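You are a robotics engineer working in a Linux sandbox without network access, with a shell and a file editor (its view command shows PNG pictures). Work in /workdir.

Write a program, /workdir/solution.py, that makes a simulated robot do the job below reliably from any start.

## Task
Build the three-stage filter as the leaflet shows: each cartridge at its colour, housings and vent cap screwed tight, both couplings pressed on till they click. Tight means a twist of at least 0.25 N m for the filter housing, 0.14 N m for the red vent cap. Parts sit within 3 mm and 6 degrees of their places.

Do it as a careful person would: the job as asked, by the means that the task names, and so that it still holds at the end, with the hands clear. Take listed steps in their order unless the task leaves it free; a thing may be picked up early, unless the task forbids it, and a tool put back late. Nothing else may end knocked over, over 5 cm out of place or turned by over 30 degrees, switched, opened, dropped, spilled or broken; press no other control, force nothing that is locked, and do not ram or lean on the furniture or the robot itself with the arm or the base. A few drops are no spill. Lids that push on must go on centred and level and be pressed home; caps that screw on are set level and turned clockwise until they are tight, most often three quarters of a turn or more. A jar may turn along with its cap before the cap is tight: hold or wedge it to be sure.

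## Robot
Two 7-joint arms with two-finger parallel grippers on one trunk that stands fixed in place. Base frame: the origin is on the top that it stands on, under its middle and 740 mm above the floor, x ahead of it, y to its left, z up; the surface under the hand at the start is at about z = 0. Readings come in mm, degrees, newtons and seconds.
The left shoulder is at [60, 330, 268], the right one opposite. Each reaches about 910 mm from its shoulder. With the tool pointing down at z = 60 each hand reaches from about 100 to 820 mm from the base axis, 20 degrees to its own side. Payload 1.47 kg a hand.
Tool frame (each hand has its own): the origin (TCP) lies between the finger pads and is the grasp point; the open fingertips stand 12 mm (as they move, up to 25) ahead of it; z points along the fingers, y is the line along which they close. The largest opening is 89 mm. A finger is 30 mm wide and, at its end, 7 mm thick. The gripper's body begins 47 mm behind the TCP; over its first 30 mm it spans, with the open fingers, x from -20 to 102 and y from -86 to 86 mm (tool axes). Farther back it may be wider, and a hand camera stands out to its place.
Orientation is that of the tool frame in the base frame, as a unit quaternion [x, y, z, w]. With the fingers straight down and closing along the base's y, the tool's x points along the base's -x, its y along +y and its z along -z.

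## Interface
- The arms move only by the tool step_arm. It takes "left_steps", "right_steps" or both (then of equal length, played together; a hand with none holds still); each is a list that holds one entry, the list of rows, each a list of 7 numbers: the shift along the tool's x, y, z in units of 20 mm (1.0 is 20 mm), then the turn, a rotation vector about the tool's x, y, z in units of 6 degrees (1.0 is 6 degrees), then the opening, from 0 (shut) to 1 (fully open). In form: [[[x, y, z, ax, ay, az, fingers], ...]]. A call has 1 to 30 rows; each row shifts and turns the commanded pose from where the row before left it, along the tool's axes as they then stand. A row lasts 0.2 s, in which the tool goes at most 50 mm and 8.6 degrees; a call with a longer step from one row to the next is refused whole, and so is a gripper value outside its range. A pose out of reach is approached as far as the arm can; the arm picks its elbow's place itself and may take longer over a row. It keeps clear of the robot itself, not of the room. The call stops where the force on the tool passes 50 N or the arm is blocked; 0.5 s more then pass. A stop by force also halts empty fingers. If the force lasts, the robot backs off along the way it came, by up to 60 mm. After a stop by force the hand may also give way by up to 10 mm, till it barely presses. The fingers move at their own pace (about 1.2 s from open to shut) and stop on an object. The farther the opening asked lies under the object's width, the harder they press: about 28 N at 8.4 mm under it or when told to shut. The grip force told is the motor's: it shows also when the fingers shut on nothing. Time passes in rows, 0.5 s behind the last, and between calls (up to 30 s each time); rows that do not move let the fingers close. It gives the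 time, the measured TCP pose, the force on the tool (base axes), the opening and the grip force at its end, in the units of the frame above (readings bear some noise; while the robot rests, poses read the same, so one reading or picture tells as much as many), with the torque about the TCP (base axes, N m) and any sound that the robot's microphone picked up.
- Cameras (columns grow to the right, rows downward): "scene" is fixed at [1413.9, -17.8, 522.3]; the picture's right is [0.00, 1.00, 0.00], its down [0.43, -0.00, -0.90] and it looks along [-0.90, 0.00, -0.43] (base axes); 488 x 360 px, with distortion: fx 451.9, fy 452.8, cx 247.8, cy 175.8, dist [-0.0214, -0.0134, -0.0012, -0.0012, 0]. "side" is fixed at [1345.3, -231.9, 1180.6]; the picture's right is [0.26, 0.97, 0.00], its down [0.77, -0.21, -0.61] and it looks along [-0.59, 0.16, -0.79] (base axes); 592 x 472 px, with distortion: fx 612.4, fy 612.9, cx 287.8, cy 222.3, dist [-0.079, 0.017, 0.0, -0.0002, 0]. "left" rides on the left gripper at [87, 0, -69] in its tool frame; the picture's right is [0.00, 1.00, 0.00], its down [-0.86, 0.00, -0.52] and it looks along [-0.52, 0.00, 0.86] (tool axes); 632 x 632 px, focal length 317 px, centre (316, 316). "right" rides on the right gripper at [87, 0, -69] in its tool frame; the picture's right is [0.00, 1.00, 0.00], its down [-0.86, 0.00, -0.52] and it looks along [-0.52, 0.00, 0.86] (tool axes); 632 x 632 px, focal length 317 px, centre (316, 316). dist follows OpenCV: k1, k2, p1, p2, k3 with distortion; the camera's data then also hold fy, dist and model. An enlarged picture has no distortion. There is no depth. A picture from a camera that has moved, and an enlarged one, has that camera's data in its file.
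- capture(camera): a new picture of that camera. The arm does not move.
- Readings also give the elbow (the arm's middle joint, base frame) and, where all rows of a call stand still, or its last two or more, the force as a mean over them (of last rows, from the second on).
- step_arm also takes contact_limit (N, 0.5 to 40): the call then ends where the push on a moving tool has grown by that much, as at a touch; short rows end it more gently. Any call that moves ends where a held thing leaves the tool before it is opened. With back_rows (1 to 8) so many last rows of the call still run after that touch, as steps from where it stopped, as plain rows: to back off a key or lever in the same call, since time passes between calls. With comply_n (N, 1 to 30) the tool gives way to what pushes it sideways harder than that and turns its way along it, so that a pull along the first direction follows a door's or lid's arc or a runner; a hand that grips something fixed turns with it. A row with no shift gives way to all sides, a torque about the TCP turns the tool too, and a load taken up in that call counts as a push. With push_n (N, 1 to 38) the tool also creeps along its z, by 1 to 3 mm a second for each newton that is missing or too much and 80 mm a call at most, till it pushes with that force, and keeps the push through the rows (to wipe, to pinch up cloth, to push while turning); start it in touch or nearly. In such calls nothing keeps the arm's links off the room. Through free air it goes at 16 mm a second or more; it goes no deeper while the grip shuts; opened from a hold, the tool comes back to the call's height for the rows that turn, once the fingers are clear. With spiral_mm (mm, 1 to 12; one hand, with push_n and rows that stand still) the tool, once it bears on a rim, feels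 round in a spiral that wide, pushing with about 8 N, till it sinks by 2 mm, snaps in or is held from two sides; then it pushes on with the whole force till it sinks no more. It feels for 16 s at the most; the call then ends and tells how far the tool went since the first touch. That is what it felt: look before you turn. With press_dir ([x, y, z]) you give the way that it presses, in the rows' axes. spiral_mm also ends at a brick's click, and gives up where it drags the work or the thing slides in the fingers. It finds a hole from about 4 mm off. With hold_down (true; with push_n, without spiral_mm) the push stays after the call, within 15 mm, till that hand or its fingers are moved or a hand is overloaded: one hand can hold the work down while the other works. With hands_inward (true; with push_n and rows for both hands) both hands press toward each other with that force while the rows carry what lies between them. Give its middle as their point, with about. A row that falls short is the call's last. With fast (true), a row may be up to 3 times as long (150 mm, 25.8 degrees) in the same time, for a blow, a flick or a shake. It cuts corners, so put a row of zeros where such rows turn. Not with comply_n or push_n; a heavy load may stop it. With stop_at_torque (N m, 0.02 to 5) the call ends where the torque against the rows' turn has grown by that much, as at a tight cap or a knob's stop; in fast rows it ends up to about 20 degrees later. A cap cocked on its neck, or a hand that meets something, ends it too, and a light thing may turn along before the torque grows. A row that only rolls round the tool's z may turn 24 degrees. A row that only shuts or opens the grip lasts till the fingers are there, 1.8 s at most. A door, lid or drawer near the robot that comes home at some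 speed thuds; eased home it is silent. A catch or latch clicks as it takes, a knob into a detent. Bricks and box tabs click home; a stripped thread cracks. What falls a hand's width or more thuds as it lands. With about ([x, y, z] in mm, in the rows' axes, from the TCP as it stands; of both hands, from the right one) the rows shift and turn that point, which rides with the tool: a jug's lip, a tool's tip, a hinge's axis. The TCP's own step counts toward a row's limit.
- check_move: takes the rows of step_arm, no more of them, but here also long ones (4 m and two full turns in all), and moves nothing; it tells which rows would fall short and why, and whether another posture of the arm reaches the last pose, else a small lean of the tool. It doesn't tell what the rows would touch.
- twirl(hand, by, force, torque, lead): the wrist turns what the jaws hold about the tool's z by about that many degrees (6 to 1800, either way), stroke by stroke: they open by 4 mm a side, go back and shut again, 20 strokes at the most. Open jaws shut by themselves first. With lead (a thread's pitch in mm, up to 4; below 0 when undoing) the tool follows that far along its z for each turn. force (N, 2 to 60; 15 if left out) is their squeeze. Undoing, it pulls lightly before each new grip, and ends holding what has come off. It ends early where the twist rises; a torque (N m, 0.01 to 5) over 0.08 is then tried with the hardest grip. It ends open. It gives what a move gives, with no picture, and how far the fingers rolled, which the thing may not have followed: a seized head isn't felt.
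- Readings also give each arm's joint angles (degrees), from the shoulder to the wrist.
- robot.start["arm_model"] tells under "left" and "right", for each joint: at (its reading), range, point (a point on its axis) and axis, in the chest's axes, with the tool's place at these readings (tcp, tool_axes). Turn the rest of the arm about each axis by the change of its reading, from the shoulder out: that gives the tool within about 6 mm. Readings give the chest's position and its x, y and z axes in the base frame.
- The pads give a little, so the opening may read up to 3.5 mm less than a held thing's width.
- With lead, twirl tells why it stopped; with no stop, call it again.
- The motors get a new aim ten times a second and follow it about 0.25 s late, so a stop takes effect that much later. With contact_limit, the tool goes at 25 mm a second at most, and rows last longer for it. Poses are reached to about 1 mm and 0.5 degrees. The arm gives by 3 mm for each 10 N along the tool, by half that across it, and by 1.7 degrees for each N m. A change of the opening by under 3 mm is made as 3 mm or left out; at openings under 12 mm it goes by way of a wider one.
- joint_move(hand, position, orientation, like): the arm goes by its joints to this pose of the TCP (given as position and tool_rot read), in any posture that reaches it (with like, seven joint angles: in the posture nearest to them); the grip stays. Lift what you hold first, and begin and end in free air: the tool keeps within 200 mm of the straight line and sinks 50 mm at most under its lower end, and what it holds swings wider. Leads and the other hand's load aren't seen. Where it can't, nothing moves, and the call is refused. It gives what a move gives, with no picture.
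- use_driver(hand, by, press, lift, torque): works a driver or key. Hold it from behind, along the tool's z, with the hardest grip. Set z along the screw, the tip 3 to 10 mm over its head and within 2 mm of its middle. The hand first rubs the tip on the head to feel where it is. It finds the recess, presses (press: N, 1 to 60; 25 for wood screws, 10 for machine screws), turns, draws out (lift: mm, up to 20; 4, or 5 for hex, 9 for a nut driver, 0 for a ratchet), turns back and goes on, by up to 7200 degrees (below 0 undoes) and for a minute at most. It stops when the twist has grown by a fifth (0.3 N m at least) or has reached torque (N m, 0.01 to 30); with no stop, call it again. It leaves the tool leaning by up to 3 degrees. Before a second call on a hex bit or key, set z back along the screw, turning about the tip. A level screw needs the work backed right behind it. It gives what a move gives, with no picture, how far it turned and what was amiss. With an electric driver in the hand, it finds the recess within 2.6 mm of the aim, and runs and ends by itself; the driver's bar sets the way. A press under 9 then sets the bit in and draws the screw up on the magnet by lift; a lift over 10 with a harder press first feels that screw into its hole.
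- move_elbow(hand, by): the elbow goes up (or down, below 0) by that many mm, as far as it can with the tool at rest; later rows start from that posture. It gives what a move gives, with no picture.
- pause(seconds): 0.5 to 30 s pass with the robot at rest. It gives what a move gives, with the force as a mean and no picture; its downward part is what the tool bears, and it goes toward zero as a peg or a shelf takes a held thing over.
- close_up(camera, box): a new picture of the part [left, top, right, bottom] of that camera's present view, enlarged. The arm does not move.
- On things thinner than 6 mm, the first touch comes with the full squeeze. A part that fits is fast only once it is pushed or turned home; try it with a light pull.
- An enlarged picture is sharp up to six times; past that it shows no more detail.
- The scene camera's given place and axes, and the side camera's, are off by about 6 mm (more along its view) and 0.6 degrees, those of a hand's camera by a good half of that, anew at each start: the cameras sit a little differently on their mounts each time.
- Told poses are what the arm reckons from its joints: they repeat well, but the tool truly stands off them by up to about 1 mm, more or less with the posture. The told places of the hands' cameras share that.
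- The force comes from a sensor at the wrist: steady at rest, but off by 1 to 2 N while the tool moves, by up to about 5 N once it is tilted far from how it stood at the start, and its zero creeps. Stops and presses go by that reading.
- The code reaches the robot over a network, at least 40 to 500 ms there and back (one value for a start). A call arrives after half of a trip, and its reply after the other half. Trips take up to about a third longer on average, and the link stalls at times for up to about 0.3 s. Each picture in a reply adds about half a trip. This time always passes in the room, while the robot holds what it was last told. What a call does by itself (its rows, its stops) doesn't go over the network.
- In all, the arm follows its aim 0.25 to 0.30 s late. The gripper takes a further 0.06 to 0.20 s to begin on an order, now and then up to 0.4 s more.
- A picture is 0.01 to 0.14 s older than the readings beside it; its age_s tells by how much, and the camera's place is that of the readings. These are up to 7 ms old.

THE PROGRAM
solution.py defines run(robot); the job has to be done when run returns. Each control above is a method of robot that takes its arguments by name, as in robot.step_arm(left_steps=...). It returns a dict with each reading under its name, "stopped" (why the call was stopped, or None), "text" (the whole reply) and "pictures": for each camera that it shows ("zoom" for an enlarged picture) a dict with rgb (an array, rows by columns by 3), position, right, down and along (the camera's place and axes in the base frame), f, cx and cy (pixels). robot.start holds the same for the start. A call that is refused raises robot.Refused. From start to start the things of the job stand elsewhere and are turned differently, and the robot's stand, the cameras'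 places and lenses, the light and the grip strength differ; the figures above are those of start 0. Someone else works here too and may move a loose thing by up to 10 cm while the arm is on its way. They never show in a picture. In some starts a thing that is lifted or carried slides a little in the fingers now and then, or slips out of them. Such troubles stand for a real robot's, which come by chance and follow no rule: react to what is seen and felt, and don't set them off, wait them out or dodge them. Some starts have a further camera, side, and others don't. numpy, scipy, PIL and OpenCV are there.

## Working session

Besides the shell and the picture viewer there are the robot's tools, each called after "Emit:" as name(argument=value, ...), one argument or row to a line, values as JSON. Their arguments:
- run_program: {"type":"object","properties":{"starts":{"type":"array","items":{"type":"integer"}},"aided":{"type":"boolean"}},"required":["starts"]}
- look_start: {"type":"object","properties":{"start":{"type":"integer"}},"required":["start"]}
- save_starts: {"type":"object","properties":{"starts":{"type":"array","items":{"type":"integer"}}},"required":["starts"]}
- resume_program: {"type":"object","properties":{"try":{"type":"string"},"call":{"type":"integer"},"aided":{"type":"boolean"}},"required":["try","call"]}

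Start 0 reads:
t: 0.0
left_position: [437.1, 152.4, 287.2]
left_tool_rot: [0.0, 1.0, 0.0, 0.001]
left_contact_force: [0.0, 0.0, 0.0]
left_torque: [0.0, 0.0, 0.0]
left_opening: 88.8
left_gripper_force: 0.1
left_joint angles: [68.2, -15.6, -38.3, 119.6, -10.1, 72.9, -146.2]
left_elbow: [76.0, 378.2, 560.9]
right_position: [549.9, -330.2, 287.1]
right_tool_rot: [0.001, 1.0, 0.0, 0.001]
right_contact_force: [0.0, 0.0, 0.0]
right_torque: [0.0, 0.0, 0.0]
right_opening: 88.8
right_gripper_force: 0.0
right_joint angles: [104.8, -39.6, -81.7, 102.2, -39.3, 85.8, -150.9]
right_elbow: [156.9, -491.9, 499.1]
chest position: [0.1, -0.0, 267.9]
chest axes: [[1.0, 0.0, 0.0], [0.0, 1.0, 0.0], [0.0, 0.0, 1.0]]
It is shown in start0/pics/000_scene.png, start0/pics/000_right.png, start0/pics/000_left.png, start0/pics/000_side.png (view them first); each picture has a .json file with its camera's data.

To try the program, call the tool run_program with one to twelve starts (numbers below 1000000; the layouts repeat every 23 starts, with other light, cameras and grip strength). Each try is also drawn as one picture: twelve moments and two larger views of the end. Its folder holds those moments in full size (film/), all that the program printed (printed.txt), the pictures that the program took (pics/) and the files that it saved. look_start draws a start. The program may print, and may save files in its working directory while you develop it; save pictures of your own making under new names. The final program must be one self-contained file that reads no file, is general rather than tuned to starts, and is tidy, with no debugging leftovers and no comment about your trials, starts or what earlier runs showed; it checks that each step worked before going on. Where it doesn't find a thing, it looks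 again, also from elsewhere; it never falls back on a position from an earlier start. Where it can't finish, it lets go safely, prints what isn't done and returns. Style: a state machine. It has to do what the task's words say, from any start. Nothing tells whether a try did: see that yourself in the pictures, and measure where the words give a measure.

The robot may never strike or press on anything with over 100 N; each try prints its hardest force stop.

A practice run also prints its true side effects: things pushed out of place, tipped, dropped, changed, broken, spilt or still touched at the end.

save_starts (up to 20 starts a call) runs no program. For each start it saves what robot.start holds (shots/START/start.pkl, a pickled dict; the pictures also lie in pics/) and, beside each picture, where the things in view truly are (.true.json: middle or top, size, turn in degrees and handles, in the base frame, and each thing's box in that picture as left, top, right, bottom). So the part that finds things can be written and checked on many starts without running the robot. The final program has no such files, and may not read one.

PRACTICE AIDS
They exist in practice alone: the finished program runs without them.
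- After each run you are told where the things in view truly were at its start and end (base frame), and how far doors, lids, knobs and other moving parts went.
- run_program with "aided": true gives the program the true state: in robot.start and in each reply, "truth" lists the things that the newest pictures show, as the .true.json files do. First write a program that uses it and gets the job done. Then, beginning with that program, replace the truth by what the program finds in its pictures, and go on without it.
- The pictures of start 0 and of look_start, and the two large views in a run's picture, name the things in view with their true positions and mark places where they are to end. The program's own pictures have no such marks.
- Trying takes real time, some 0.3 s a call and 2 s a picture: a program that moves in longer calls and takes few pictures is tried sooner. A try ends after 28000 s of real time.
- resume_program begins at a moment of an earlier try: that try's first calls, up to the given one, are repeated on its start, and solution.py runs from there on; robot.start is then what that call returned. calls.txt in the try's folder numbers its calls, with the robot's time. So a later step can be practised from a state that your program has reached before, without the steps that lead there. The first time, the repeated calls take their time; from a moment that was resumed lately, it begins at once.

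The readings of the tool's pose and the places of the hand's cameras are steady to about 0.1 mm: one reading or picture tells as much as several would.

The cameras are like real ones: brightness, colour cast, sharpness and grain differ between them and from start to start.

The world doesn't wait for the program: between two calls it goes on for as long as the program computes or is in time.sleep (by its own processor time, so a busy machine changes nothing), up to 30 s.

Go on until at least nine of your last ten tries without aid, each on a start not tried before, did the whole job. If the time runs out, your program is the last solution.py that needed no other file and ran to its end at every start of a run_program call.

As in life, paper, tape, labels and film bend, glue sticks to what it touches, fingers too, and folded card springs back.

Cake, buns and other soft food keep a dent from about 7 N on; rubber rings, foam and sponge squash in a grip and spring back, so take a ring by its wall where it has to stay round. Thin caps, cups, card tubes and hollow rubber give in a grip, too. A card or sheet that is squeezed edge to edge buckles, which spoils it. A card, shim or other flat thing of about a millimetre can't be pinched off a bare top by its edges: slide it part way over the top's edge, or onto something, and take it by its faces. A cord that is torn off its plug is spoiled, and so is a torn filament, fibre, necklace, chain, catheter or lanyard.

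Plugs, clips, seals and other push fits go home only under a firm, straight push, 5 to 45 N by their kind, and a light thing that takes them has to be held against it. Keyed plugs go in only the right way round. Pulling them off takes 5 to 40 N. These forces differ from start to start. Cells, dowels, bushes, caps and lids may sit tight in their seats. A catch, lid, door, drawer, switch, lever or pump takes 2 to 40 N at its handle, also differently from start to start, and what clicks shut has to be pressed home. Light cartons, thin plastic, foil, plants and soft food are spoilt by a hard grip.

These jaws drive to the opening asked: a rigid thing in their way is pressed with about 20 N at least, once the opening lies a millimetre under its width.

```bash
cd /workdir; ls -laR . | head -50; cat start0/pics/*.json | head -150; nproc; free -g
```

```text
.:
total 16
drwxr-xr-x  4 agent agent 4096 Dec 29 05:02 .
drwxr-xr-x 22 root  root  4096 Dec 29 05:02 ..
drwxr-xr-x  2 agent agent 4096 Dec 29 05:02 pics
drwxr-xr-x  3 agent agent 4096 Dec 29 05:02 start0

./pics:
total 8
drwxr-xr-x 2 agent agent 4096 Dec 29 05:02 .
drwxr-xr-x 4 agent agent 4096 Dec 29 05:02 ..

./start0:
total 12
drwxr-xr-x 3 agent agent 4096 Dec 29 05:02 .
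drwxr-xr-x 4 agent agent 4096 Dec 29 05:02 ..
drwxr-xr-x 2 agent agent 4096 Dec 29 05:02 pics

./start0/pics:
total 1560
drwxr-xr-x 2 agent agent   4096 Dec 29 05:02 .
drwxr-xr-x 3 agent agent   4096 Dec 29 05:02 ..
-rw-r--r-- 1 agent agent    192 Jan  1  1970 000_left.json
-rw-r--r-- 1 agent agent 483073 Jan  1  1970 000_left.png
-rw-r--r-- 1 agent agent    193 Jan  1  1970 000_right.json
-rw-r--r-- 1 agent agent 409557 Jan  1  1970 000_right.png
-rw-r--r-- 1 agent agent    271 Jan  1  1970 000_scene.json
-rw-r--r-- 1 agent agent 306131 Jan  1  1970 000_scene.png
-rw-r--r-- 1 agent agent    271 Jan  1  1970 000_side.json
-rw-r--r-- 1 agent agent 369792 Jan  1  1970 000_side.png
{"position": [351.1, 152.5, 356.8], "right": [0.001, 1.0, 0.0005], "down": [0.8555, -0.0011, 0.5177], "along": [0.5177, -0.0002, -0.8555], "f": 317.3, "cx": 316.0, "cy": 316.0, "age_s": 0.035}{"position": [462.1, -329.6, 357.1], "right": [0.0024, 1.0, -0.0002], "down": [0.8554, -0.0019, 0.518], "along": [0.518, -0.0014, -0.8554], "f": 317.3, "cx": 316.0, "cy": 316.0, "age_s": 0.023}{"position": [1413.9, -17.8, 522.3], "right": [0.0022, 1.0, 0.0], "down": [0.4344, -0.001, -0.9007], "along": [-0.9007, 0.002, -0.4344], "f": 451.9, "cx": 247.8, "cy": 175.8, "fy": 452.8, "dist": [-0.0214, -0.0134, -0.0012, -0.0012, 0], "model": "radial", "age_s": 0.046}{"position": [1345.3, -231.9, 1180.6], "right": [0.2602, 0.9655, 0.0], "down": [0.7653, -0.2063, -0.6098], "along": [-0.5888, 0.1587, -0.7926], "f": 612.4, "cx": 287.8, "cy": 222.3, "fy": 612.9, "dist": [-0.079, 0.017, 0.0, -0.0002, 0], "model": "radial", "age_s": 0.038}2
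               total        used        free      shared  buff/cache   available
Mem:               3           0           3           0           0           3
Swap:              0           0           0
```

View /workdir/start0/pics/000_scene.png

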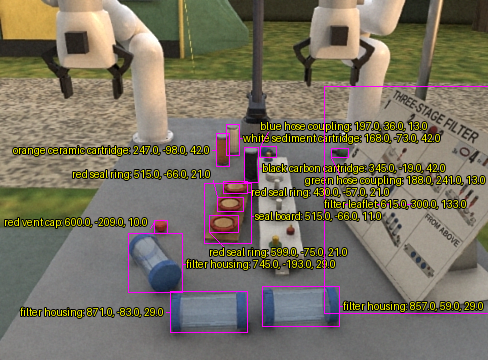

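View /workdir/start0/pics/000_right.png

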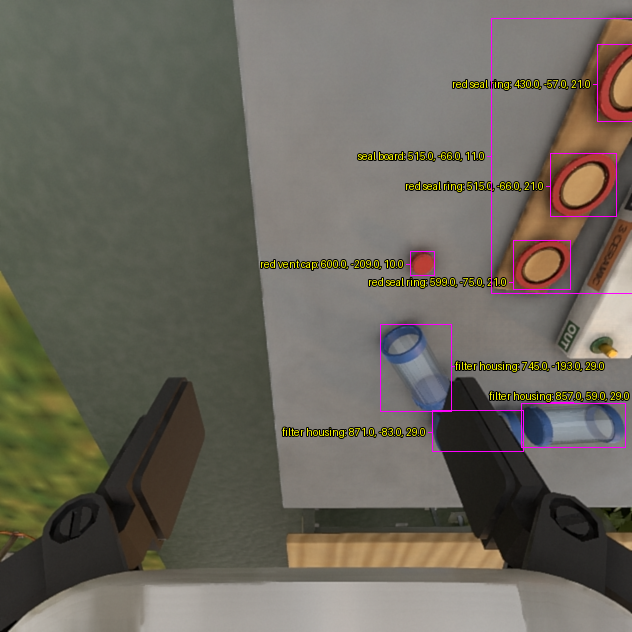

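View /workdir/start0/pics/000_left.png

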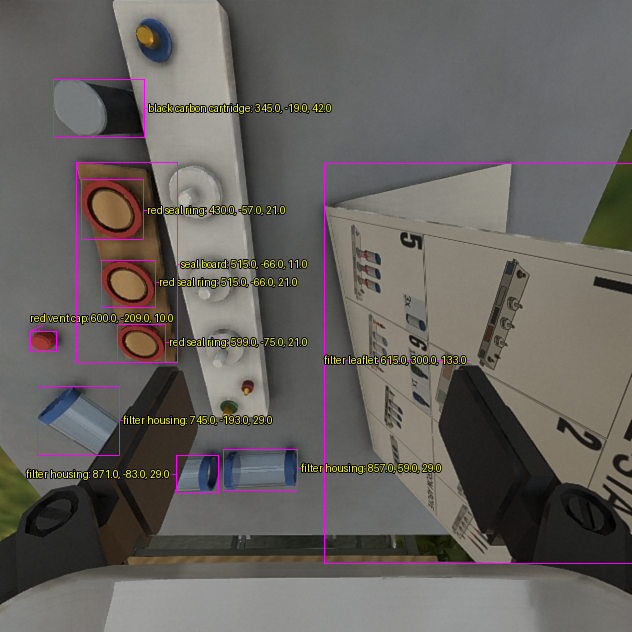

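View /workdir/start0/pics/000_side.png

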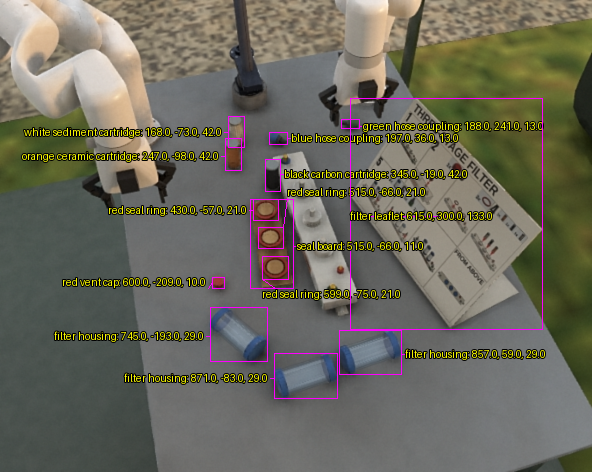

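Emit:
save_starts(
  starts=[0,1,2,3,4,5,6,7,8,9,10,11,12,13,14,15,16,17,18,19],
)

```text
shots/0: start.pkl, pics/000_scene.true.json, pics/000_right.true.json, pics/000_left.true.json, pics/000_side.true.json
shots/1: start.pkl, pics/000_scene.true.json, pics/000_right.true.json, pics/000_left.true.json, pics/000_side.true.json
shots/2: start.pkl, pics/000_scene.true.json, pics/000_right.true.json, pics/000_left.true.json, pics/000_side.true.json
shots/3: start.pkl, pics/000_scene.true.json, pics/000_right.true.json, pics/000_left.true.json, pics/000_side.true.json
shots/4: start.pkl, pics/000_scene.true.json, pics/000_right.true.json, pics/000_left.true.json, pics/000_side.true.json
shots/5: start.pkl, pics/000_scene.true.json, pics/000_right.true.json, pics/000_left.true.json, pics/000_side.true.json
shots/6: start.pkl, pics/000_scene.true.json, pics/000_right.true.json, pics/000_left.true.json, pics/000_side.true.json
shots/7: start.pkl, pics/000_scene.true.json, pics/000_right.true.json, pics/000_left.true.json, pics/000_side.true.json
shots/8: start.pkl, pics/000_scene.true.json, pics/000_right.true.json, pics/000_left.true.json, pics/000_side.true.json
shots/9: start.pkl, pics/000_scene.true.json, pics/000_right.true.json, pics/000_left.true.json, pics/000_side.true.json
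shots/10: start.pkl, pics/000_scene.true.json, pics/000_right.true.json, pics/000_left.true.json, pics/000_side.true.json
shots/11: start.pkl, pics/000_scene.true.json, pics/000_right.true.json, pics/000_left.true.json, pics/000_side.true.json
shots/12: start.pkl, pics/000_scene.true.json, pics/000_right.true.json, pics/000_left.true.json, pics/000_side.true.json
shots/13: start.pkl, pics/000_scene.true.json, pics/000_right.true.json, pics/000_left.true.json, pics/000_side.true.json
shots/14: start.pkl, pics/000_scene.true.json, pics/000_right.true.json, pics/000_left.true.json, pics/000_side.true.json
shots/15: start.pkl, pics/000_scene.true.json, pics/000_right.true.json, pics/000_left.true.json, pics/000_side.true.json
shots/16: start.pkl, pics/000_scene.true.json, pics/000_right.true.json, pics/000_left.true.json, pics/000_side.true.json
shots/17: start.pkl, pics/000_scene.true.json, pics/000_right.true.json, pics/000_left.true.json, pics/000_side.true.json
shots/18: start.pkl, pics/000_scene.true.json, pics/000_right.true.json, pics/000_left.true.json, pics/000_side.true.json
shots/19: start.pkl, pics/000_scene.true.json, pics/000_right.true.json, pics/000_left.true.json, pics/000_side.true.json
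```

Emit:
save_starts(
  starts=[20,21,22,23,24,25,26,27,28,29,30,31,32,33,34,35,36,37,38,39],
)

```text
shots/20: start.pkl, pics/000_scene.true.json, pics/000_right.true.json, pics/000_left.true.json, pics/000_side.true.json
shots/21: start.pkl, pics/000_scene.true.json, pics/000_right.true.json, pics/000_left.true.json, pics/000_side.true.json
shots/22: start.pkl, pics/000_scene.true.json, pics/000_right.true.json, pics/000_left.true.json, pics/000_side.true.json
shots/23: start.pkl, pics/000_scene.true.json, pics/000_right.true.json, pics/000_left.true.json, pics/000_side.true.json
shots/24: start.pkl, pics/000_scene.true.json, pics/000_right.true.json, pics/000_left.true.json, pics/000_side.true.json
shots/25: start.pkl, pics/000_scene.true.json, pics/000_right.true.json, pics/000_left.true.json, pics/000_side.true.json
shots/26: start.pkl, pics/000_scene.true.json, pics/000_right.true.json, pics/000_left.true.json, pics/000_side.true.json
shots/27: start.pkl, pics/000_scene.true.json, pics/000_right.true.json, pics/000_left.true.json, pics/000_side.true.json
shots/28: start.pkl, pics/000_scene.true.json, pics/000_right.true.json, pics/000_left.true.json, pics/000_side.true.json
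shots/29: start.pkl, pics/000_scene.true.json, pics/000_right.true.json, pics/000_left.true.json, pics/000_side.true.json
shots/30: start.pkl, pics/000_scene.true.json, pics/000_right.true.json, pics/000_left.true.json, pics/000_side.true.json
shots/31: start.pkl, pics/000_scene.true.json, pics/000_right.true.json, pics/000_left.true.json, pics/000_side.true.json
shots/32: start.pkl, pics/000_scene.true.json, pics/000_right.true.json, pics/000_left.true.json, pics/000_side.true.json
shots/33: start.pkl, pics/000_scene.true.json, pics/000_right.true.json, pics/000_left.true.json, pics/000_side.true.json
shots/34: start.pkl, pics/000_scene.true.json, pics/000_right.true.json, pics/000_left.true.json, pics/000_side.true.json
shots/35: start.pkl, pics/000_scene.true.json, pics/000_right.true.json, pics/000_left.true.json, pics/000_side.true.json
shots/36: start.pkl, pics/000_scene.true.json, pics/000_right.true.json, pics/000_left.true.json, pics/000_side.true.json
shots/37: start.pkl, pics/000_scene.true.json, pics/000_right.true.json, pics/000_left.true.json, pics/000_side.true.json
shots/38: start.pkl, pics/000_scene.true.json, pics/000_right.true.json, pics/000_left.true.json, pics/000_side.true.json
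shots/39: start.pkl, pics/000_scene.true.json, pics/000_right.true.json, pics/000_left.true.json, pics/000_side.true.json
```

```bash
cd /workdir; cat > solution.py <<'EOF'
from PIL import Image
def run(robot):
    print({k:v for k,v in robot.start.items() if k not in ('pictures',)})
    for cam,box in [('scene',[325,80,488,320]),('scene',[340,85,488,200]),('scene',[340,150,488,260]),('scene',[380,210,488,320]),('side',[345,95,550,330]),('side',[370,95,500,225]),('side',[420,170,550,300]),('side',[350,180,480,330]),('scene',[190,110,320,290]),('side',[250,140,370,320])]:
        r = robot.close_up(camera=cam, box=box)
        print(r['text'])
EOF
```

```text
(no output)
```

Emit:
run_program(
  starts=[0],
  aided=true,
)

```text
start 0: the program ran to its end; ended at 4 s after 10 calls; force stops 0; side effects: none; picture: runs/003_start0/film.png
truly, at the start (base frame, mm): red seal ring middle [430.0, -57.0, 21.0], turned -6.0 degrees; white sediment cartridge middle [168.0, -73.0, 42.0], turned 154.0 degrees; red seal ring middle [515.0, -66.0, 21.0], turned -6.0 degrees; black carbon cartridge middle [345.0, -19.0, 42.0], turned 165.0 degrees; red seal ring middle [599.0, -75.0, 21.0], turned -6.0 degrees; orange ceramic cartridge middle [247.0, -98.0, 42.0], turned -162.0 degrees; filter housing middle [857.0, 59.0, 29.0], turned -76.0 degrees; filter housing middle [871.0, -83.0, 29.0], turned -77.0 degrees; filter housing middle [745.0, -193.0, 29.0], turned 42.0 degrees; blue hose coupling middle [197.0, 36.0, 13.0], turned 46.0 degrees; green hose coupling middle [188.0, 241.0, 13.0], turned -109.0 degrees; red vent cap middle [600.0, -209.0, 10.0], turned -119.0 degrees; filter leaflet middle [615.0, 300.0, 133.0], turned 12.0 degrees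; seal board middle [515.0, -66.0, 11.0], turned -6.0 degrees
truly, at the end (base frame, mm): red seal ring middle [430.0, -57.0, 21.0], turned -6.0 degrees; white sediment cartridge middle [168.0, -73.0, 42.0], turned 154.0 degrees; red seal ring middle [515.0, -66.0, 21.0], turned -6.0 degrees; black carbon cartridge middle [345.0, -19.0, 42.0], turned 165.0 degrees; red seal ring middle [599.0, -75.0, 21.0], turned -6.0 degrees; orange ceramic cartridge middle [247.0, -98.0, 42.0], turned -162.0 degrees; filter housing middle [857.0, 59.0, 29.0], turned -76.0 degrees; filter housing middle [871.0, -83.0, 29.0], turned -77.0 degrees; filter housing middle [745.0, -193.0, 29.0], turned 42.0 degrees; blue hose coupling middle [197.0, 36.0, 13.0], turned 46.0 degrees; green hose coupling middle [188.0, 241.0, 13.0], turned -109.0 degrees; red vent cap middle [600.0, -209.0, 10.0], turned -119.0 degrees; filter leaflet middle [615.0, 300.0, 133.0], turned 12.0 degrees; seal board middle [515.0, -66.0, 11.0], turned -6.0 degrees
{'name': 'green hose coupling', 'centre': [188.0, 241.0, 13.0], 'size': [25.0, 25.0, 47.0], 'yaw': -109.0, 'tilt': 90, 'foot_top_z': [0.0, 25.0]}, {'name': 'red vent cap', 'centre': [600.0, -209.0, 10.0], 'size': [25.0, 25.0, 20.0], 'yaw': -119.0, 'tilt': 0, 'foot_top_z': [0.0, 20.0]}, {'name': 'filter leaflet', 'centre': [615.0, 300.0, 133.0], 'size': [420.0, 193.0, 265.0], 'yaw': 12.0, 'tilt': 0, 'foot_top_z': [0.0, 265.0]}, {'name': 'seal board', 'centre': [515.0, -66.0, 11.0], 'size': [250.0, 70.0, 22.0], 'yaw': -6.0, 'tilt': 0, 'foot_top_z': [0.0, 22.0]}], 'arm_model': {'left': {'at': [68.15, -15.57, -38.31, 119.63, -10.06, 72.91, -146.16], 'range': [[-175.0, 175.0], [-116.0, 118.0], [-175.0, 175.0], [-3.0, 181.0], [-175.0, 175.0], [-95.0,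 178.0], [-175.0, 175.0]], 'point': [[60.0, 330.0, 0.0], [60.0, 330.0, 0.0], [30.7, 403.0, 282.3], [75.7, 378.3, 293.3], [373.8, 194.6, 265.9], [373.8, 194.6, 265.9], [437.0, 152.3, 169.0]], 'axis': [[0.0, 0.0, -1.0], [0.9282, 0.3721, 0.0], [0.0999, -0.2492, -0.9633], [0.5061, 0.8463, -0.1664], [-0.794, 0.5325, 0.2931], [0.5572, 0.8304, 0.0006], [-0.0009, -0.0001, 1.0]], 'slides': [False, False, False, False, False, False, False], 'tcp': [437.1, 152.3, 19.2], 'tool_axes': [[-1.0, 0.0003, -0.0009], [0.0003, 1.0, 0.0001], [0.0009, 0.0001, -1.0]]}, 'right': {'at': [104.83, -39.6, -81.68, 102.17, -39.28, 85.8, -150.95], 'range': [[-175.0, 175.0], [-116.0, 118.0], [-175.0, 175.0], [-3.0, 181.0], [-175.0, 175.0], [-95.0, 178.0], [-175.0, 175.0]], 'point': [[60.0, -330.0, 0.0], [60.0, -330.0, 0.0], [107.8, -510.5, 225.8], [156.5, -491.6, 230.6], [483.0, -367.0, 265.8], [483.0, -367.0, 265.8], [549.6, -330.3, 168.8]], 'axis': [[0.0, 0.0, 1.0], [-0.9667, -0.2559, 0.0], [0.1631, -0.6162, 0.7705], [-0.335, 0.7, 0.6307], [0.8728, 0.4827, -0.0723], [-0.4841, 0.875, -0.001], [0.0013, -0.0003, -1.0]], 'slides': [False, False, False, False, False, False, False], 'tcp': [549.8, -330.3, 19.1], 'tool_axes': [[-1.0, 0.0018, -0.0013], [0.0018, 1.0, -0.0003], [0.0013, -0.0003, -1.0]]}}}
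1.48 times; it has an f, cx and cy of its own
3.11 times; it has an f, cx and cy of its own
3.24 times; it has an f, cx and cy of its own
3.22 times; it has an f, cx and cy of its own
1.99 times; it has an f, cx and cy of its own
3.62 times; it has an f, cx and cy of its own
3.61 times; it has an f, cx and cy of its own
3.15 times; it has an f, cx and cy of its own
2.00 times; it has an f, cx and cy of its own
2.64 times; it has an f, cx and cy of its own
```

```bash
cd /workdir; ls -R runs | head -60; cat runs/003_start0/printed.txt | head -c 5000; cat runs/003_start0/calls.txt; cat shots/0/pics/000_scene.true.json
```

```text
runs:
003_start0

runs/003_start0:
calls.txt
film
film.png
pics
printed.txt
solution.py

runs/003_start0/film:
00_0s.png
01_0s.png
02_0s.png
03_0s.png
04_0s.png
05_0s.png
06_4s.png
07_4s.png
08_4s.png
09_4s.png
10_4s.png
11_4s.png

runs/003_start0/pics:
000_left.json
000_left.png
000_right.json
000_right.png
000_scene.json
000_scene.png
000_side.json
000_side.png
001_zoom.json
001_zoom.png
002_zoom.json
002_zoom.png
003_zoom.json
003_zoom.png
004_zoom.json
004_zoom.png
005_zoom.json
005_zoom.png
006_zoom.json
006_zoom.png
007_zoom.json
007_zoom.png
008_zoom.json
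008_zoom.png
009_zoom.json
009_zoom.png
010_zoom.json
010_zoom.png
{'stopped': None, 'text': 't: 0.0\nleft_position: [437.1, 152.4, 287.2]\nleft_tool_rot: [0.0, 1.0, 0.0, 0.001]\nleft_contact_force: [0.0, 0.0, 0.0]\nleft_torque: [0.0, 0.0, 0.0]\nleft_opening: 88.8\nleft_gripper_force: 0.1\nleft_joint angles: [68.2, -15.6, -38.3, 119.6, -10.1, 72.9, -146.2]\nleft_elbow: [76.0, 378.2, 560.9]\nright_position: [549.9, -330.2, 287.1]\nright_tool_rot: [0.001, 1.0, 0.0, 0.001]\nright_contact_force: [0.0, 0.0, 0.0]\nright_torque: [0.0, 0.0, 0.0]\nright_opening: 88.8\nright_gripper_force: 0.0\nright_joint angles: [104.8, -39.6, -81.7, 102.2, -39.3, 85.8, -150.9]\nright_elbow: [156.9, -491.9, 499.1]\nchest position: [0.1, -0.0, 267.9]\nchest axes: [[1.0, 0.0, 0.0], [0.0, 1.0, 0.0], [0.0, 0.0, 1.0]]', 't': 0.0, 'left_position': [437.1, 152.4, 287.2], 'left_tool_rot': [0.0, 1.0, 0.0, 0.001], 'left_contact_force': [0.0, 0.0, 0.0], 'left_torque': [0.0, 0.0, 0.0], 'left_opening': 88.8, 'left_gripper_force': 0.1, 'left_joint angles': [68.2, -15.6, -38.3, 119.6, -10.1, 72.9, -146.2], 'left_elbow': [76.0, 378.2, 560.9], 'right_position': [549.9, -330.2, 287.1], 'right_tool_rot': [0.001, 1.0, 0.0, 0.001], 'right_contact_force': [0.0, 0.0, 0.0], 'right_torque': [0.0, 0.0, 0.0], 'right_opening': 88.8, 'right_gripper_force': 0.0, 'right_joint angles': [104.8, -39.6, -81.7, 102.2, -39.3, 85.8, -150.9], 'right_elbow': [156.9, -491.9, 499.1], 'chest position': [0.1, -0.0, 267.9], 'chest axes': [[1.0, 0.0, 0.0], [0.0, 1.0, 0.0], [0.0, 0.0, 1.0]], 'truth': [{'name': 'red seal ring', 'centre': [430.0, -57.0, 21.0], 'size': [58.0, 58.0, 5.0], 'yaw': -6.0, 'tilt': 0, 'foot_top_z': [18.0, 23.0]}, {'name': 'white sediment cartridge', 'centre': [168.0, -73.0, 42.0], 'size': [35.0, 35.0, 84.0], 'yaw': 154.0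, 'tilt': 0, 'foot_top_z': [0.0, 84.0]}, {'name': 'red seal ring', 'centre': [515.0, -66.0, 21.0], 'size': [58.0, 58.0, 5.0], 'yaw': -6.0, 'tilt': 0, 'foot_top_z': [18.0, 23.0]}, {'name': 'black carbon cartridge', 'centre': [345.0, -19.0, 42.0], 'size': [35.0, 35.0, 84.0], 'yaw': 165.0, 'tilt': 0, 'foot_top_z': [0.0, 84.0]}, {'name': 'red seal ring', 'centre': [599.0, -75.0, 21.0], 'size': [58.0, 58.0, 5.0], 'yaw': -6.0, 'tilt': 0, 'foot_top_z': [18.0, 23.0]}, {'name': 'orange ceramic cartridge', 'centre': [247.0, -98.0, 42.0], 'size': [35.0, 35.0, 84.0], 'yaw': -162.0, 'tilt': 0, 'foot_top_z': [0.0, 84.0]}, {'name': 'filter housing', 'centre': [857.0, 59.0, 29.0], 'size': [57.0, 57.0, 114.0], 'yaw': -76.0, 'tilt': 90, 'foot_top_z': [0.0, 57.0]}, {'name': 'filter housing', 'centre': [871.0, -83.0, 29.0], 'size': [57.0, 57.0, 114.0], 'yaw': -77.0, 'tilt': 90, 'foot_top_z': [0.0, 57.0]}, {'name': 'filter housing', 'centre': [745.0, -193.0, 29.0], 'size': [57.0, 57.0, 114.0], 'yaw': 42.0, 'tilt': 90, 'foot_top_z': [0.0, 57.0]}, {'name': 'blue hose coupling', 'centre': [197.0, 36.0, 13.0], 'size': [25.0, 25.0, 47.0], 'yaw': 46.0, 'tilt': 90, 'foot_top_z': [0.0, 25.0]}, {'name': 'green hose coupling', 'centre': [188.0, 241.0, 13.0], 'size': [25.0, 25.0, 47.0], 'yaw': -109.0, 'tilt': 90, 'foot_top_z': [0.0, 25.0]}, {'name': 'red vent cap', 'centre': [600.0, -209.0, 10.0], 'size': [25.0, 25.0, 20.0], 'yaw': -119.0, 'tilt': 0, 'foot_top_z': [0.0, 20.0]}, {'name': 'filter leaflet', 'centre': [615.0, 300.0, 133.0], 'size': [420.0, 193.0, 265.0], 'yaw': 12.0, 'tilt': 0, 'foot_top_z': [0.0, 265.0]}, {'name': 'seal board', 'centre': [515.0, -66.0, 11.0], 'size': [250.0, 70.0, 22.0], 'yaw': -6.0, 'tilt': 0, 'foot_top_z': [0.0, 22.0]}], 'arm_model': {'left': {'at': [68.15, -15.57, -38.31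, 119.63, -10.06, 72.91, -146.16], 'range': [[-175.0, 175.0], [-116.0, 118.0], [-175.0, 175.0], [-3.0, 181.0], [-175.0, 175.0], [-95.0, 178.0], [-175.0, 175.0]], 'point': [[60.0, 330.0, 0.0], [60.0, 330.0, 0.0], [30.7, 403.0, 282.3], [75.7, 378.3, 293.3], [373.8, 194.6, 265.9], [373.8, 194.6, 265.9], [437.0, 152.3, 169.0]], 'axis': [[0.0, 0.0, -1.0], [0.9282, 0.3721, 0.0], [0.0999, -0.2492, -0.9633], [0.5061, 0.8463, -0.1664], [-0.794, 0.5325, 0.2931], [0.5572, 0.8304, 0.0006], [-0.0009, -0.0001, 1.0]], 'slides': [False, False, False, False, False, False, False], 'tcp': [437.1, 152.3, 19.2], 'tool_axes': [[-1.0, 0.0003, -0.0009], [0.0003, 1.0, 0.0001], [0.0009, 0.0001, -1.0]]}, 'right': {'at': [104.83, -39.6, -81.68, 102.17, -39.28, 85.8, -150.95], 'range': [[-175.0, 175.0], [-116.0, 118.0], [-175.0, 175.0], [-3.0, 181.0], [-175.0, 175.0], [-95.0, 178.0], [-175.0, 175.0]], 'point': [[60.0, -330.0, 0.0], [60.0, -330.0, 0.0], [107.8, -510.5, 225.8], [156.5, -491.6, 230.6], [483.0, -367.0, 265.8], [483.0, -367.0, 265.8], [549.6, -330.3, 168.8]], 'axis': [[0.0, 0.0, 1.0], [-0.9667, -0.2559, 0.0], [0.1631, -0.6162, 0.7705], [-0.335, 0.7, 0.6307], [0.8728, 0.4827, -0.0723], [-0.4841, 0.875, -0.001], [0.0013, -0.0003, -1.0]], 'slides': [False, False, False, False, False, False, False], 'tcp': [549.8, -330.3, 19.1], 'tool_axes': [[-1.0, 0.0018, -0.0013], [0.0018, 1.0, -0.0003], [0.0013, -0.0003, -1.0]]}}}
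1.48 times; it has an f, cx and cy of i1 0.2 s close_up
2 0.6 s close_up
3 1.1 s close_up
4 1.5 s close_up
5 2.0 s close_up
6 2.4 s close_up
7 2.8 s close_up
8 3.3 s close_up
9 3.7 s close_up
10 4.1 s close_up
{"time_s": 0.0, "things": [{"name": "red seal ring", "centre": [430.0, -57.0, 21.0], "size": [58.0, 58.0, 5.0], "yaw": -6.0, "tilt": 0, "foot_top_z": [18.0, 23.0], "box": [223, 181, 247, 193]}, {"name": "white sediment cartridge", "centre": [168.0, -73.0, 42.0], "size": [35.0, 35.0, 84.0], "yaw": 154.0, "tilt": 0, "foot_top_z": [0.0, 84.0], "box": [226, 124, 239, 155]}, {"name": "red seal ring", "centre": [515.0, -66.0, 21.0], "size": [58.0, 58.0, 5.0], "yaw": -6.0, "tilt": 0, "foot_top_z": [18.0, 23.0], "box": [217, 197, 243, 211]}, {"name": "black carbon cartridge", "centre": [345.0, -19.0, 42.0], "size": [35.0, 35.0, 84.0], "yaw": 165.0, "tilt": 0, "foot_top_z": [0.0, 84.0], "box": [244, 147, 258, 182]}, {"name": "red seal ring", "centre": [599.0, -75.0, 21.0], "size": [58.0, 58.0, 5.0], "yaw": -6.0, "tilt": 0, "foot_top_z": [18.0, 23.0], "box": [209, 215, 238, 232]}, {"name": "orange ceramic cartridge", "centre": [247.0, -98.0, 42.0], "size": [35.0, 35.0, 84.0], "yaw": -162.0, "tilt": 0, "foot_top_z": [0.0, 84.0], "box": [216, 133, 229, 166]}, {"name": "filter housing", "centre": [857.0, 59.0, 29.0], "size": [57.0, 57.0, 114.0], "yaw": -76.0, "tilt": 90, "foot_top_z": [0.0, 57.0], "box": [262, 286, 339, 326]}, {"name": "filter housing", "centre": [871.0, -83.0, 29.0], "size": [57.0, 57.0, 114.0], "yaw": -77.0, "tilt": 90, "foot_top_z": [0.0, 57.0], "box": [170, 291, 247, 332]}, {"name": "filter housing", "centre": [745.0, -193.0, 29.0], "size": [57.0, 57.0, 114.0], "yaw": 42.0, "tilt": 90, "foot_top_z": [0.0, 57.0], "box": [128, 233, 182, 292]}, {"name": "blue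 hose coupling", "centre": [197.0, 36.0, 13.0], "size": [25.0, 25.0, 47.0], "yaw": 46.0, "tilt": 90, "foot_top_z": [0.0, 25.0], "box": [260, 146, 276, 157]}, {"name": "green hose coupling", "centre": [188.0, 241.0, 13.0], "size": [25.0, 25.0, 47.0], "yaw": -109.0, "tilt": 90, "foot_top_z": [0.0, 25.0], "box": [331, 148, 348, 157]}, {"name": "red vent cap", "centre": [600.0, -209.0, 10.0], "size": [25.0, 25.0, 20.0], "yaw": -119.0, "tilt": 0, "foot_top_z": [0.0, 20.0], "box": [154, 220, 167, 233]}, {"name": "filter leaflet", "centre": [615.0, 300.0, 133.0], "size": [420.0, 193.0, 265.0], "yaw": 12.0, "tilt": 0, "foot_top_z": [0.0, 265.0], "box": [324, 86, 499, 313]}, {"name": "seal board", "centre": [515.0, -66.0, 11.0], "size": [250.0, 70.0, 22.0], "yaw": -6.0, "tilt": 0, "foot_top_z": [0.0, 22.0], "box": [204, 183, 251, 243]}]}
```

View /workdir/runs/003_start0/pics/005_zoom.png

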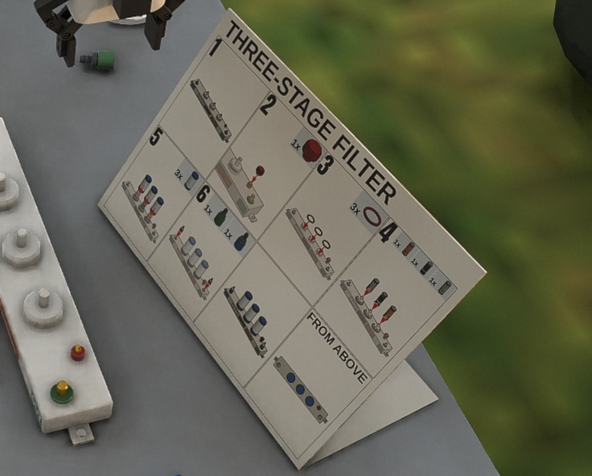

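View /workdir/runs/003_start0/pics/010_zoom.png

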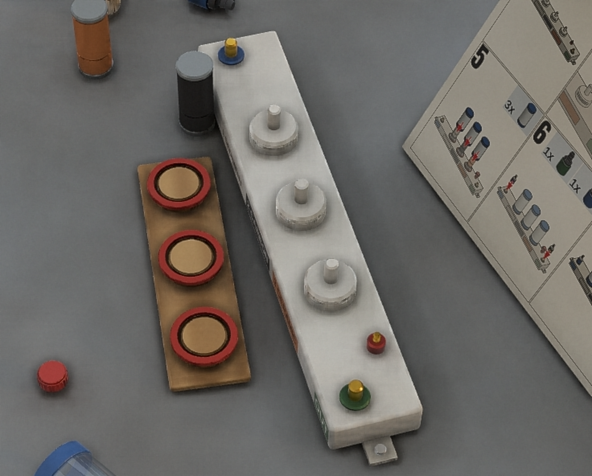

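```bash
cd /workdir; mkdir -p tmp; cat > tmp/mont.py <<'EOF'
import sys, cv2, numpy as np
def mont(files, out, cols=4, w=None):
    ims=[cv2.imread(f) if isinstance(f,str) else f for f in files]
    ims=[i for i in ims if i is not None]
    if w: ims=[cv2.resize(i,(w,int(i.shape[0]*w/i.shape[1])),interpolation=cv2.INTER_AREA if i.shape[1]>w else cv2.INTER_CUBIC) for i in ims]
    H=max(i.shape[0] for i in ims); W=max(i.shape[1] for i in ims)
    rows=(len(ims)+cols-1)//cols
    M=np.zeros((rows*H,cols*W,3),np.uint8)
    for k,i in enumerate(ims):
        M[(k//cols)*H:(k//cols)*H+i.shape[0],(k%cols)*W:(k%cols)*W+i.shape[1]]=i
    cv2.imwrite(out,M)
if __name__=='__main__':
    mont(sys.argv[4:],sys.argv[1],int(sys.argv[2]),int(sys.argv[3]) or None)
EOF
python3 tmp/mont.py tmp/m1.png 4 0 $(for i in $(seq 0 11); do echo shots/$i/pics/000_scene.png; done)
python3 tmp/mont.py tmp/m2.png 4 0 $(for i in $(seq 12 23); do echo shots/$i/pics/000_scene.png; done)
python3 - <<'EOF'
import pickle,json,glob
for s in range(40):
    d=pickle.load(open(f'/workdir/shots/{s}/start.pkl','rb'))
    print(s,list(d['pictures']),d['left_position'],d['right_position'],d['chest position'],d['pictures']['scene']['position'],d['pictures'].get('side',{}).get('position'), d['pictures']['scene']['rgb'].shape, d['pictures']['left']['rgb'].shape)
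EOF
```

```text
0 ['scene', 'right', 'left', 'side'] [437.1, 152.4, 287.2] [549.9, -330.2, 287.1] [0.1, -0.0, 267.9] [1413.9  -17.8  522.3] [1345.3 -231.9 1180.6] (360, 488, 3) (632, 632, 3)
1 ['scene', 'right', 'left', 'side'] [362.9, 148.9, 348.5] [358.5, -156.3, 340.6] [-0.1, -0.1, 268.1] [1354.4 -905.9  672.6] [-318.9 -151.1  675.4] (360, 488, 3) (632, 632, 3)
2 ['scene', 'right', 'left', 'side'] [384.4, 257.9, 312.7] [445.8, -124.4, 282.4] [0.1, -0.1, 268.0] [1191.6  718.7  364.5] [1001.   382.9  926.3] (360, 488, 3) (632, 632, 3)
3 ['scene', 'right', 'left', 'side'] [436.6, 153.1, 277.9] [435.5, -248.4, 291.7] [0.1, 0.1, 268.0] [1364.9 -500.1  334.3] [1047.  -345.2  938. ] (360, 488, 3) (632, 632, 3)
4 ['scene', 'right', 'left', 'side'] [383.8, 76.1, 369.7] [410.8, -214.1, 315.8] [0.1, 0.0, 268.0] [1268.6 -458.3  574.7] [ 1512.5 -1113.   1074.9] (360, 488, 3) (632, 632, 3)
5 ['scene', 'right', 'left', 'side'] [453.6, 91.7, 276.3] [333.0, -206.2, 362.4] [-0.0, 0.0, 268.0] [1312.4 -364.9  519.5] [1301.4 -492.  1106. ] (360, 488, 3) (632, 632, 3)
6 ['scene', 'right', 'left', 'side'] [377.7, 101.2, 332.5] [392.5, -245.4, 339.2] [0.1, 0.0, 268.0] [1453.2 -952.5  561.4] [1174.  -362.4  865.4] (360, 488, 3) (632, 632, 3)
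7 ['scene', 'right', 'left', 'side'] [365.8, 139.7, 347.0] [373.6, -116.2, 375.3] [-0.0, -0.3, 268.1] [1012.6 -600.6  398. ] [1021.4 -527.2 1096.8] (360, 488, 3) (632, 632, 3)
8 ['scene', 'right', 'left', 'side'] [461.5, -34.0, 278.0] [379.1, -490.7, 377.0] [-0.1, 0.1, 268.0] [-465.9  334.1  413.7] [-914.3  145.8 1363.4] (360, 488, 3) (632, 632, 3)
9 ['scene', 'right', 'left', 'side'] [367.2, 135.7, 371.8] [665.1, -329.8, 215.9] [-0.1, -0.0, 268.0] [1424.5 -480.6  350.8] [1220.1 -217.8  887.7] (360, 488, 3) (632, 632, 3)
10 ['scene', 'right', 'left', 'side'] [386.4, 64.0, 313.1] [378.9, -265.6, 320.6] [-0.1, -0.1, 268.0] [1394.  -456.9  400.7] [1039.6 -382.4  948.7] (360, 488, 3) (632, 632, 3)
11 ['scene', 'right', 'left', 'side'] [572.4, 241.7, 330.8] [549.6, -330.2, 331.4] [-0.1, -0.0, 268.0] [1573.8 -523.1  626. ] [-165.3 -316.4  768.4] (360, 488, 3) (632, 632, 3)
12 ['scene', 'right', 'left', 'side'] [367.4, 134.3, 345.2] [358.3, -157.7, 314.8] [-0.0, 0.1, 268.0] [1335.6 -376.8  337.4] [1463.4 -392.6  924.1] (360, 488, 3) (632, 632, 3)
13 ['scene', 'right', 'left', 'side'] [346.8, 182.5, 361.0] [665.2, -329.6, 216.0] [0.1, -0.1, 267.9] [1516.8 -592.6  537. ] [1014.1   26.9  857.6] (360, 488, 3) (632, 632, 3)
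14 ['scene', 'right', 'left', 'side'] [462.8, -5.5, 374.7] [377.7, -416.8, 338.9] [-0.0, 0.0, 268.1] [  993.  -1255.3   619. ] [  630.1 -1667.5  1073.6] (360, 488, 3) (632, 632, 3)
15 ['scene', 'right', 'left', 'side'] [360.6, 538.4, 376.7] [390.3, 33.4, 308.5] [-0.1, 0.0, 268.0] [ 363.  1471.9  500.4] [870.3 568.3 717.7] (360, 488, 3) (632, 632, 3)
16 ['scene', 'right', 'left', 'side'] [381.9, 85.4, 289.9] [332.6, -208.3, 368.9] [0.1, -0.0, 267.8] [1331.1 -430.5  434.7] [1313.5 -466.1 1116.2] (360, 488, 3) (632, 632, 3)
17 ['scene', 'right', 'left', 'side'] [343.1, 188.7, 371.9] [369.5, -129.3, 368.6] [-0.0, 0.0, 267.9] [1596.4  524.6  551.4] [1012.   302.3  894.4] (360, 488, 3) (632, 632, 3)
18 ['scene', 'right', 'left', 'side'] [335.0, 203.0, 361.0] [376.9, -106.6, 291.8] [-0.0, -0.1, 268.1] [1123.2 -567.1  439.1] [1100.6 -613.1 1081.6] (360, 488, 3) (632, 632, 3)
19 ['scene', 'right', 'left', 'side'] [319.6, -27.2, 377.3] [439.7, -499.2, 289.6] [-0.1, -0.1, 268.0] [  788.6 -1049.6   398.7] [ 854.  -269.5  957.9] (360, 488, 3) (632, 632, 3)
20 ['scene', 'right', 'left', 'side'] [366.7, 138.5, 322.8] [549.6, -330.0, 322.6] [-0.0, 0.1, 267.9] [1419.2 -314.5  377.8] [-149.5 -408.5  780.7] (360, 488, 3) (632, 632, 3)
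21 ['scene', 'right', 'left', 'side'] [462.4, 19.5, 288.2] [383.1, -259.8, 320.6] [-0.0, -0.1, 267.8] [1344.2 -689.7  517. ] [1897.2 -817.6 1097.6] (360, 488, 3) (632, 632, 3)
22 ['scene', 'right', 'left', 'side'] [440.7, 142.9, 289.8] [339.4, -195.3, 374.2] [0.1, 0.0, 268.0] [1440.9 -868.   542. ] [1004.  -852.6 1081.5] (360, 488, 3) (632, 632, 3)
23 ['scene', 'right', 'left', 'side'] [403.4, 227.0, 313.9] [549.5, -330.4, 313.9] [0.2, -0.2, 268.0] [1392.5 -302.7  461.2] [1887.9 -431.7 1124.7] (360, 488, 3) (632, 632, 3)
24 ['scene', 'right', 'left', 'side'] [368.2, 133.2, 344.6] [361.0, -152.0, 318.2] [0.0, -0.1, 268.0] [1129.8 -671.6  541.3] [ 906.  -945.3 1049.3] (360, 488, 3) (632, 632, 3)
25 ['scene', 'right', 'left', 'side'] [330.0, 211.6, 360.9] [372.8, -120.9, 376.6] [-0.0, 0.1, 267.9] [1425.7  966.3  454.1] [1307.8  548.3 1084.5] (360, 488, 3) (632, 632, 3)
26 ['scene', 'right', 'left', 'side'] [453.0, 95.4, 278.7] [392.4, -245.5, 315.0] [-0.1, -0.2, 267.9] [1341.9 -346.5  577.1] [ 2069.1 -1033.2  1445.9] (360, 488, 3) (632, 632, 3)
27 ['scene', 'right', 'left', 'side'] [384.4, 74.8, 374.9] [333.3, -205.5, 361.8] [0.0, -0.1, 268.1] [1312.5 -492.5  412.2] [1308.2 -707.9  981.6] (360, 488, 3) (632, 632, 3)
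28 ['scene', 'right', 'left', 'side'] [381.3, 88.9, 313.2] [393.0, -244.3, 302.6] [0.1, 0.2, 268.0] [1260.9 -596.7  418.7] [1536.4 -940.7 1234.7] (360, 488, 3) (632, 632, 3)
29 ['scene', 'right', 'left', 'side'] [379.8, 95.1, 321.4] [355.6, -163.5, 366.8] [-0.1, 0.0, 268.0] [1363.3 -554.9  333.7] [1690.  -796.3 1246.8] (360, 488, 3) (632, 632, 3)
30 ['scene', 'right', 'left', 'side'] [421.7, 189.3, 314.2] [430.3, -169.8, 280.9] [0.1, -0.1, 268.2] [1215.4 -148.5  440.5] [-281.9 -200.2  589.7] (360, 488, 3) (632, 632, 3)
31 ['scene', 'right', 'left', 'side'] [385.7, -64.8, 341.3] [349.7, -537.2, 349.4] [-0.0, 0.0, 268.1] [-987.9   95.2  454.4] [ 918.2 -595.5  703.8] (360, 488, 3) (632, 632, 3)
32 ['scene', 'right', 'left', 'side'] [363.1, 146.6, 326.6] [549.5, -329.9, 356.8] [-0.1, -0.2, 268.1] [1371.9 -397.3  609.4] [1271.4 -387.9 1282.4] (360, 488, 3) (632, 632, 3)
33 ['scene', 'right', 'left', 'side'] [381.1, 92.6, 372.3] [334.1, -204.4, 374.1] [-0.2, -0.0, 268.1] [1342.4 -466.2  546.4] [1766.2 -852.6 1108.2] (360, 488, 3) (632, 632, 3)
34 ['scene', 'right', 'left', 'side'] [363.9, 146.6, 316.1] [549.8, -330.4, 315.6] [0.0, 0.1, 268.1] [-304.9 -364.3  505.4] [1084.3 -184.7  868.1] (360, 488, 3) (632, 632, 3)
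35 ['scene', 'right', 'left', 'side'] [439.7, 143.1, 293.3] [361.2, -152.0, 338.5] [0.1, 0.1, 268.0] [1374.  -146.7  336.3] [1063.6 -141.1  884.2] (360, 488, 3) (632, 632, 3)
36 ['scene', 'right', 'left', 'side'] [433.1, 163.4, 301.1] [433.5, -330.5, 301.2] [-0.0, 0.0, 268.1] [1205.6 -441.9  471.6] [-268.  -383.1  621.1] (360, 488, 3) (632, 632, 3)
37 ['scene', 'right', 'left', 'side'] [390.2, -32.6, 274.5] [317.5, -429.3, 372.7] [-0.0, -0.0, 268.0] [  449.5 -1509.6   486.4] [  762.  -1582.7  1141.2] (360, 488, 3) (632, 632, 3)
38 ['scene', 'right', 'left', 'side'] [333.3, 372.7, 353.2] [454.0, 90.9, 272.6] [-0.0, -0.1, 267.8] [ 372.8 1421.4  645.9] [ 912.6 1446.6 1108. ] (360, 488, 3) (632, 632, 3)
39 ['scene', 'right', 'left', 'side'] [368.5, 130.7, 331.6] [335.5, -201.6, 352.3] [0.0, -0.1, 268.1] [1299.4 -373.3  572.7] [1528.5 -663.3 1404.6] (360, 488, 3) (632, 632, 3)
```

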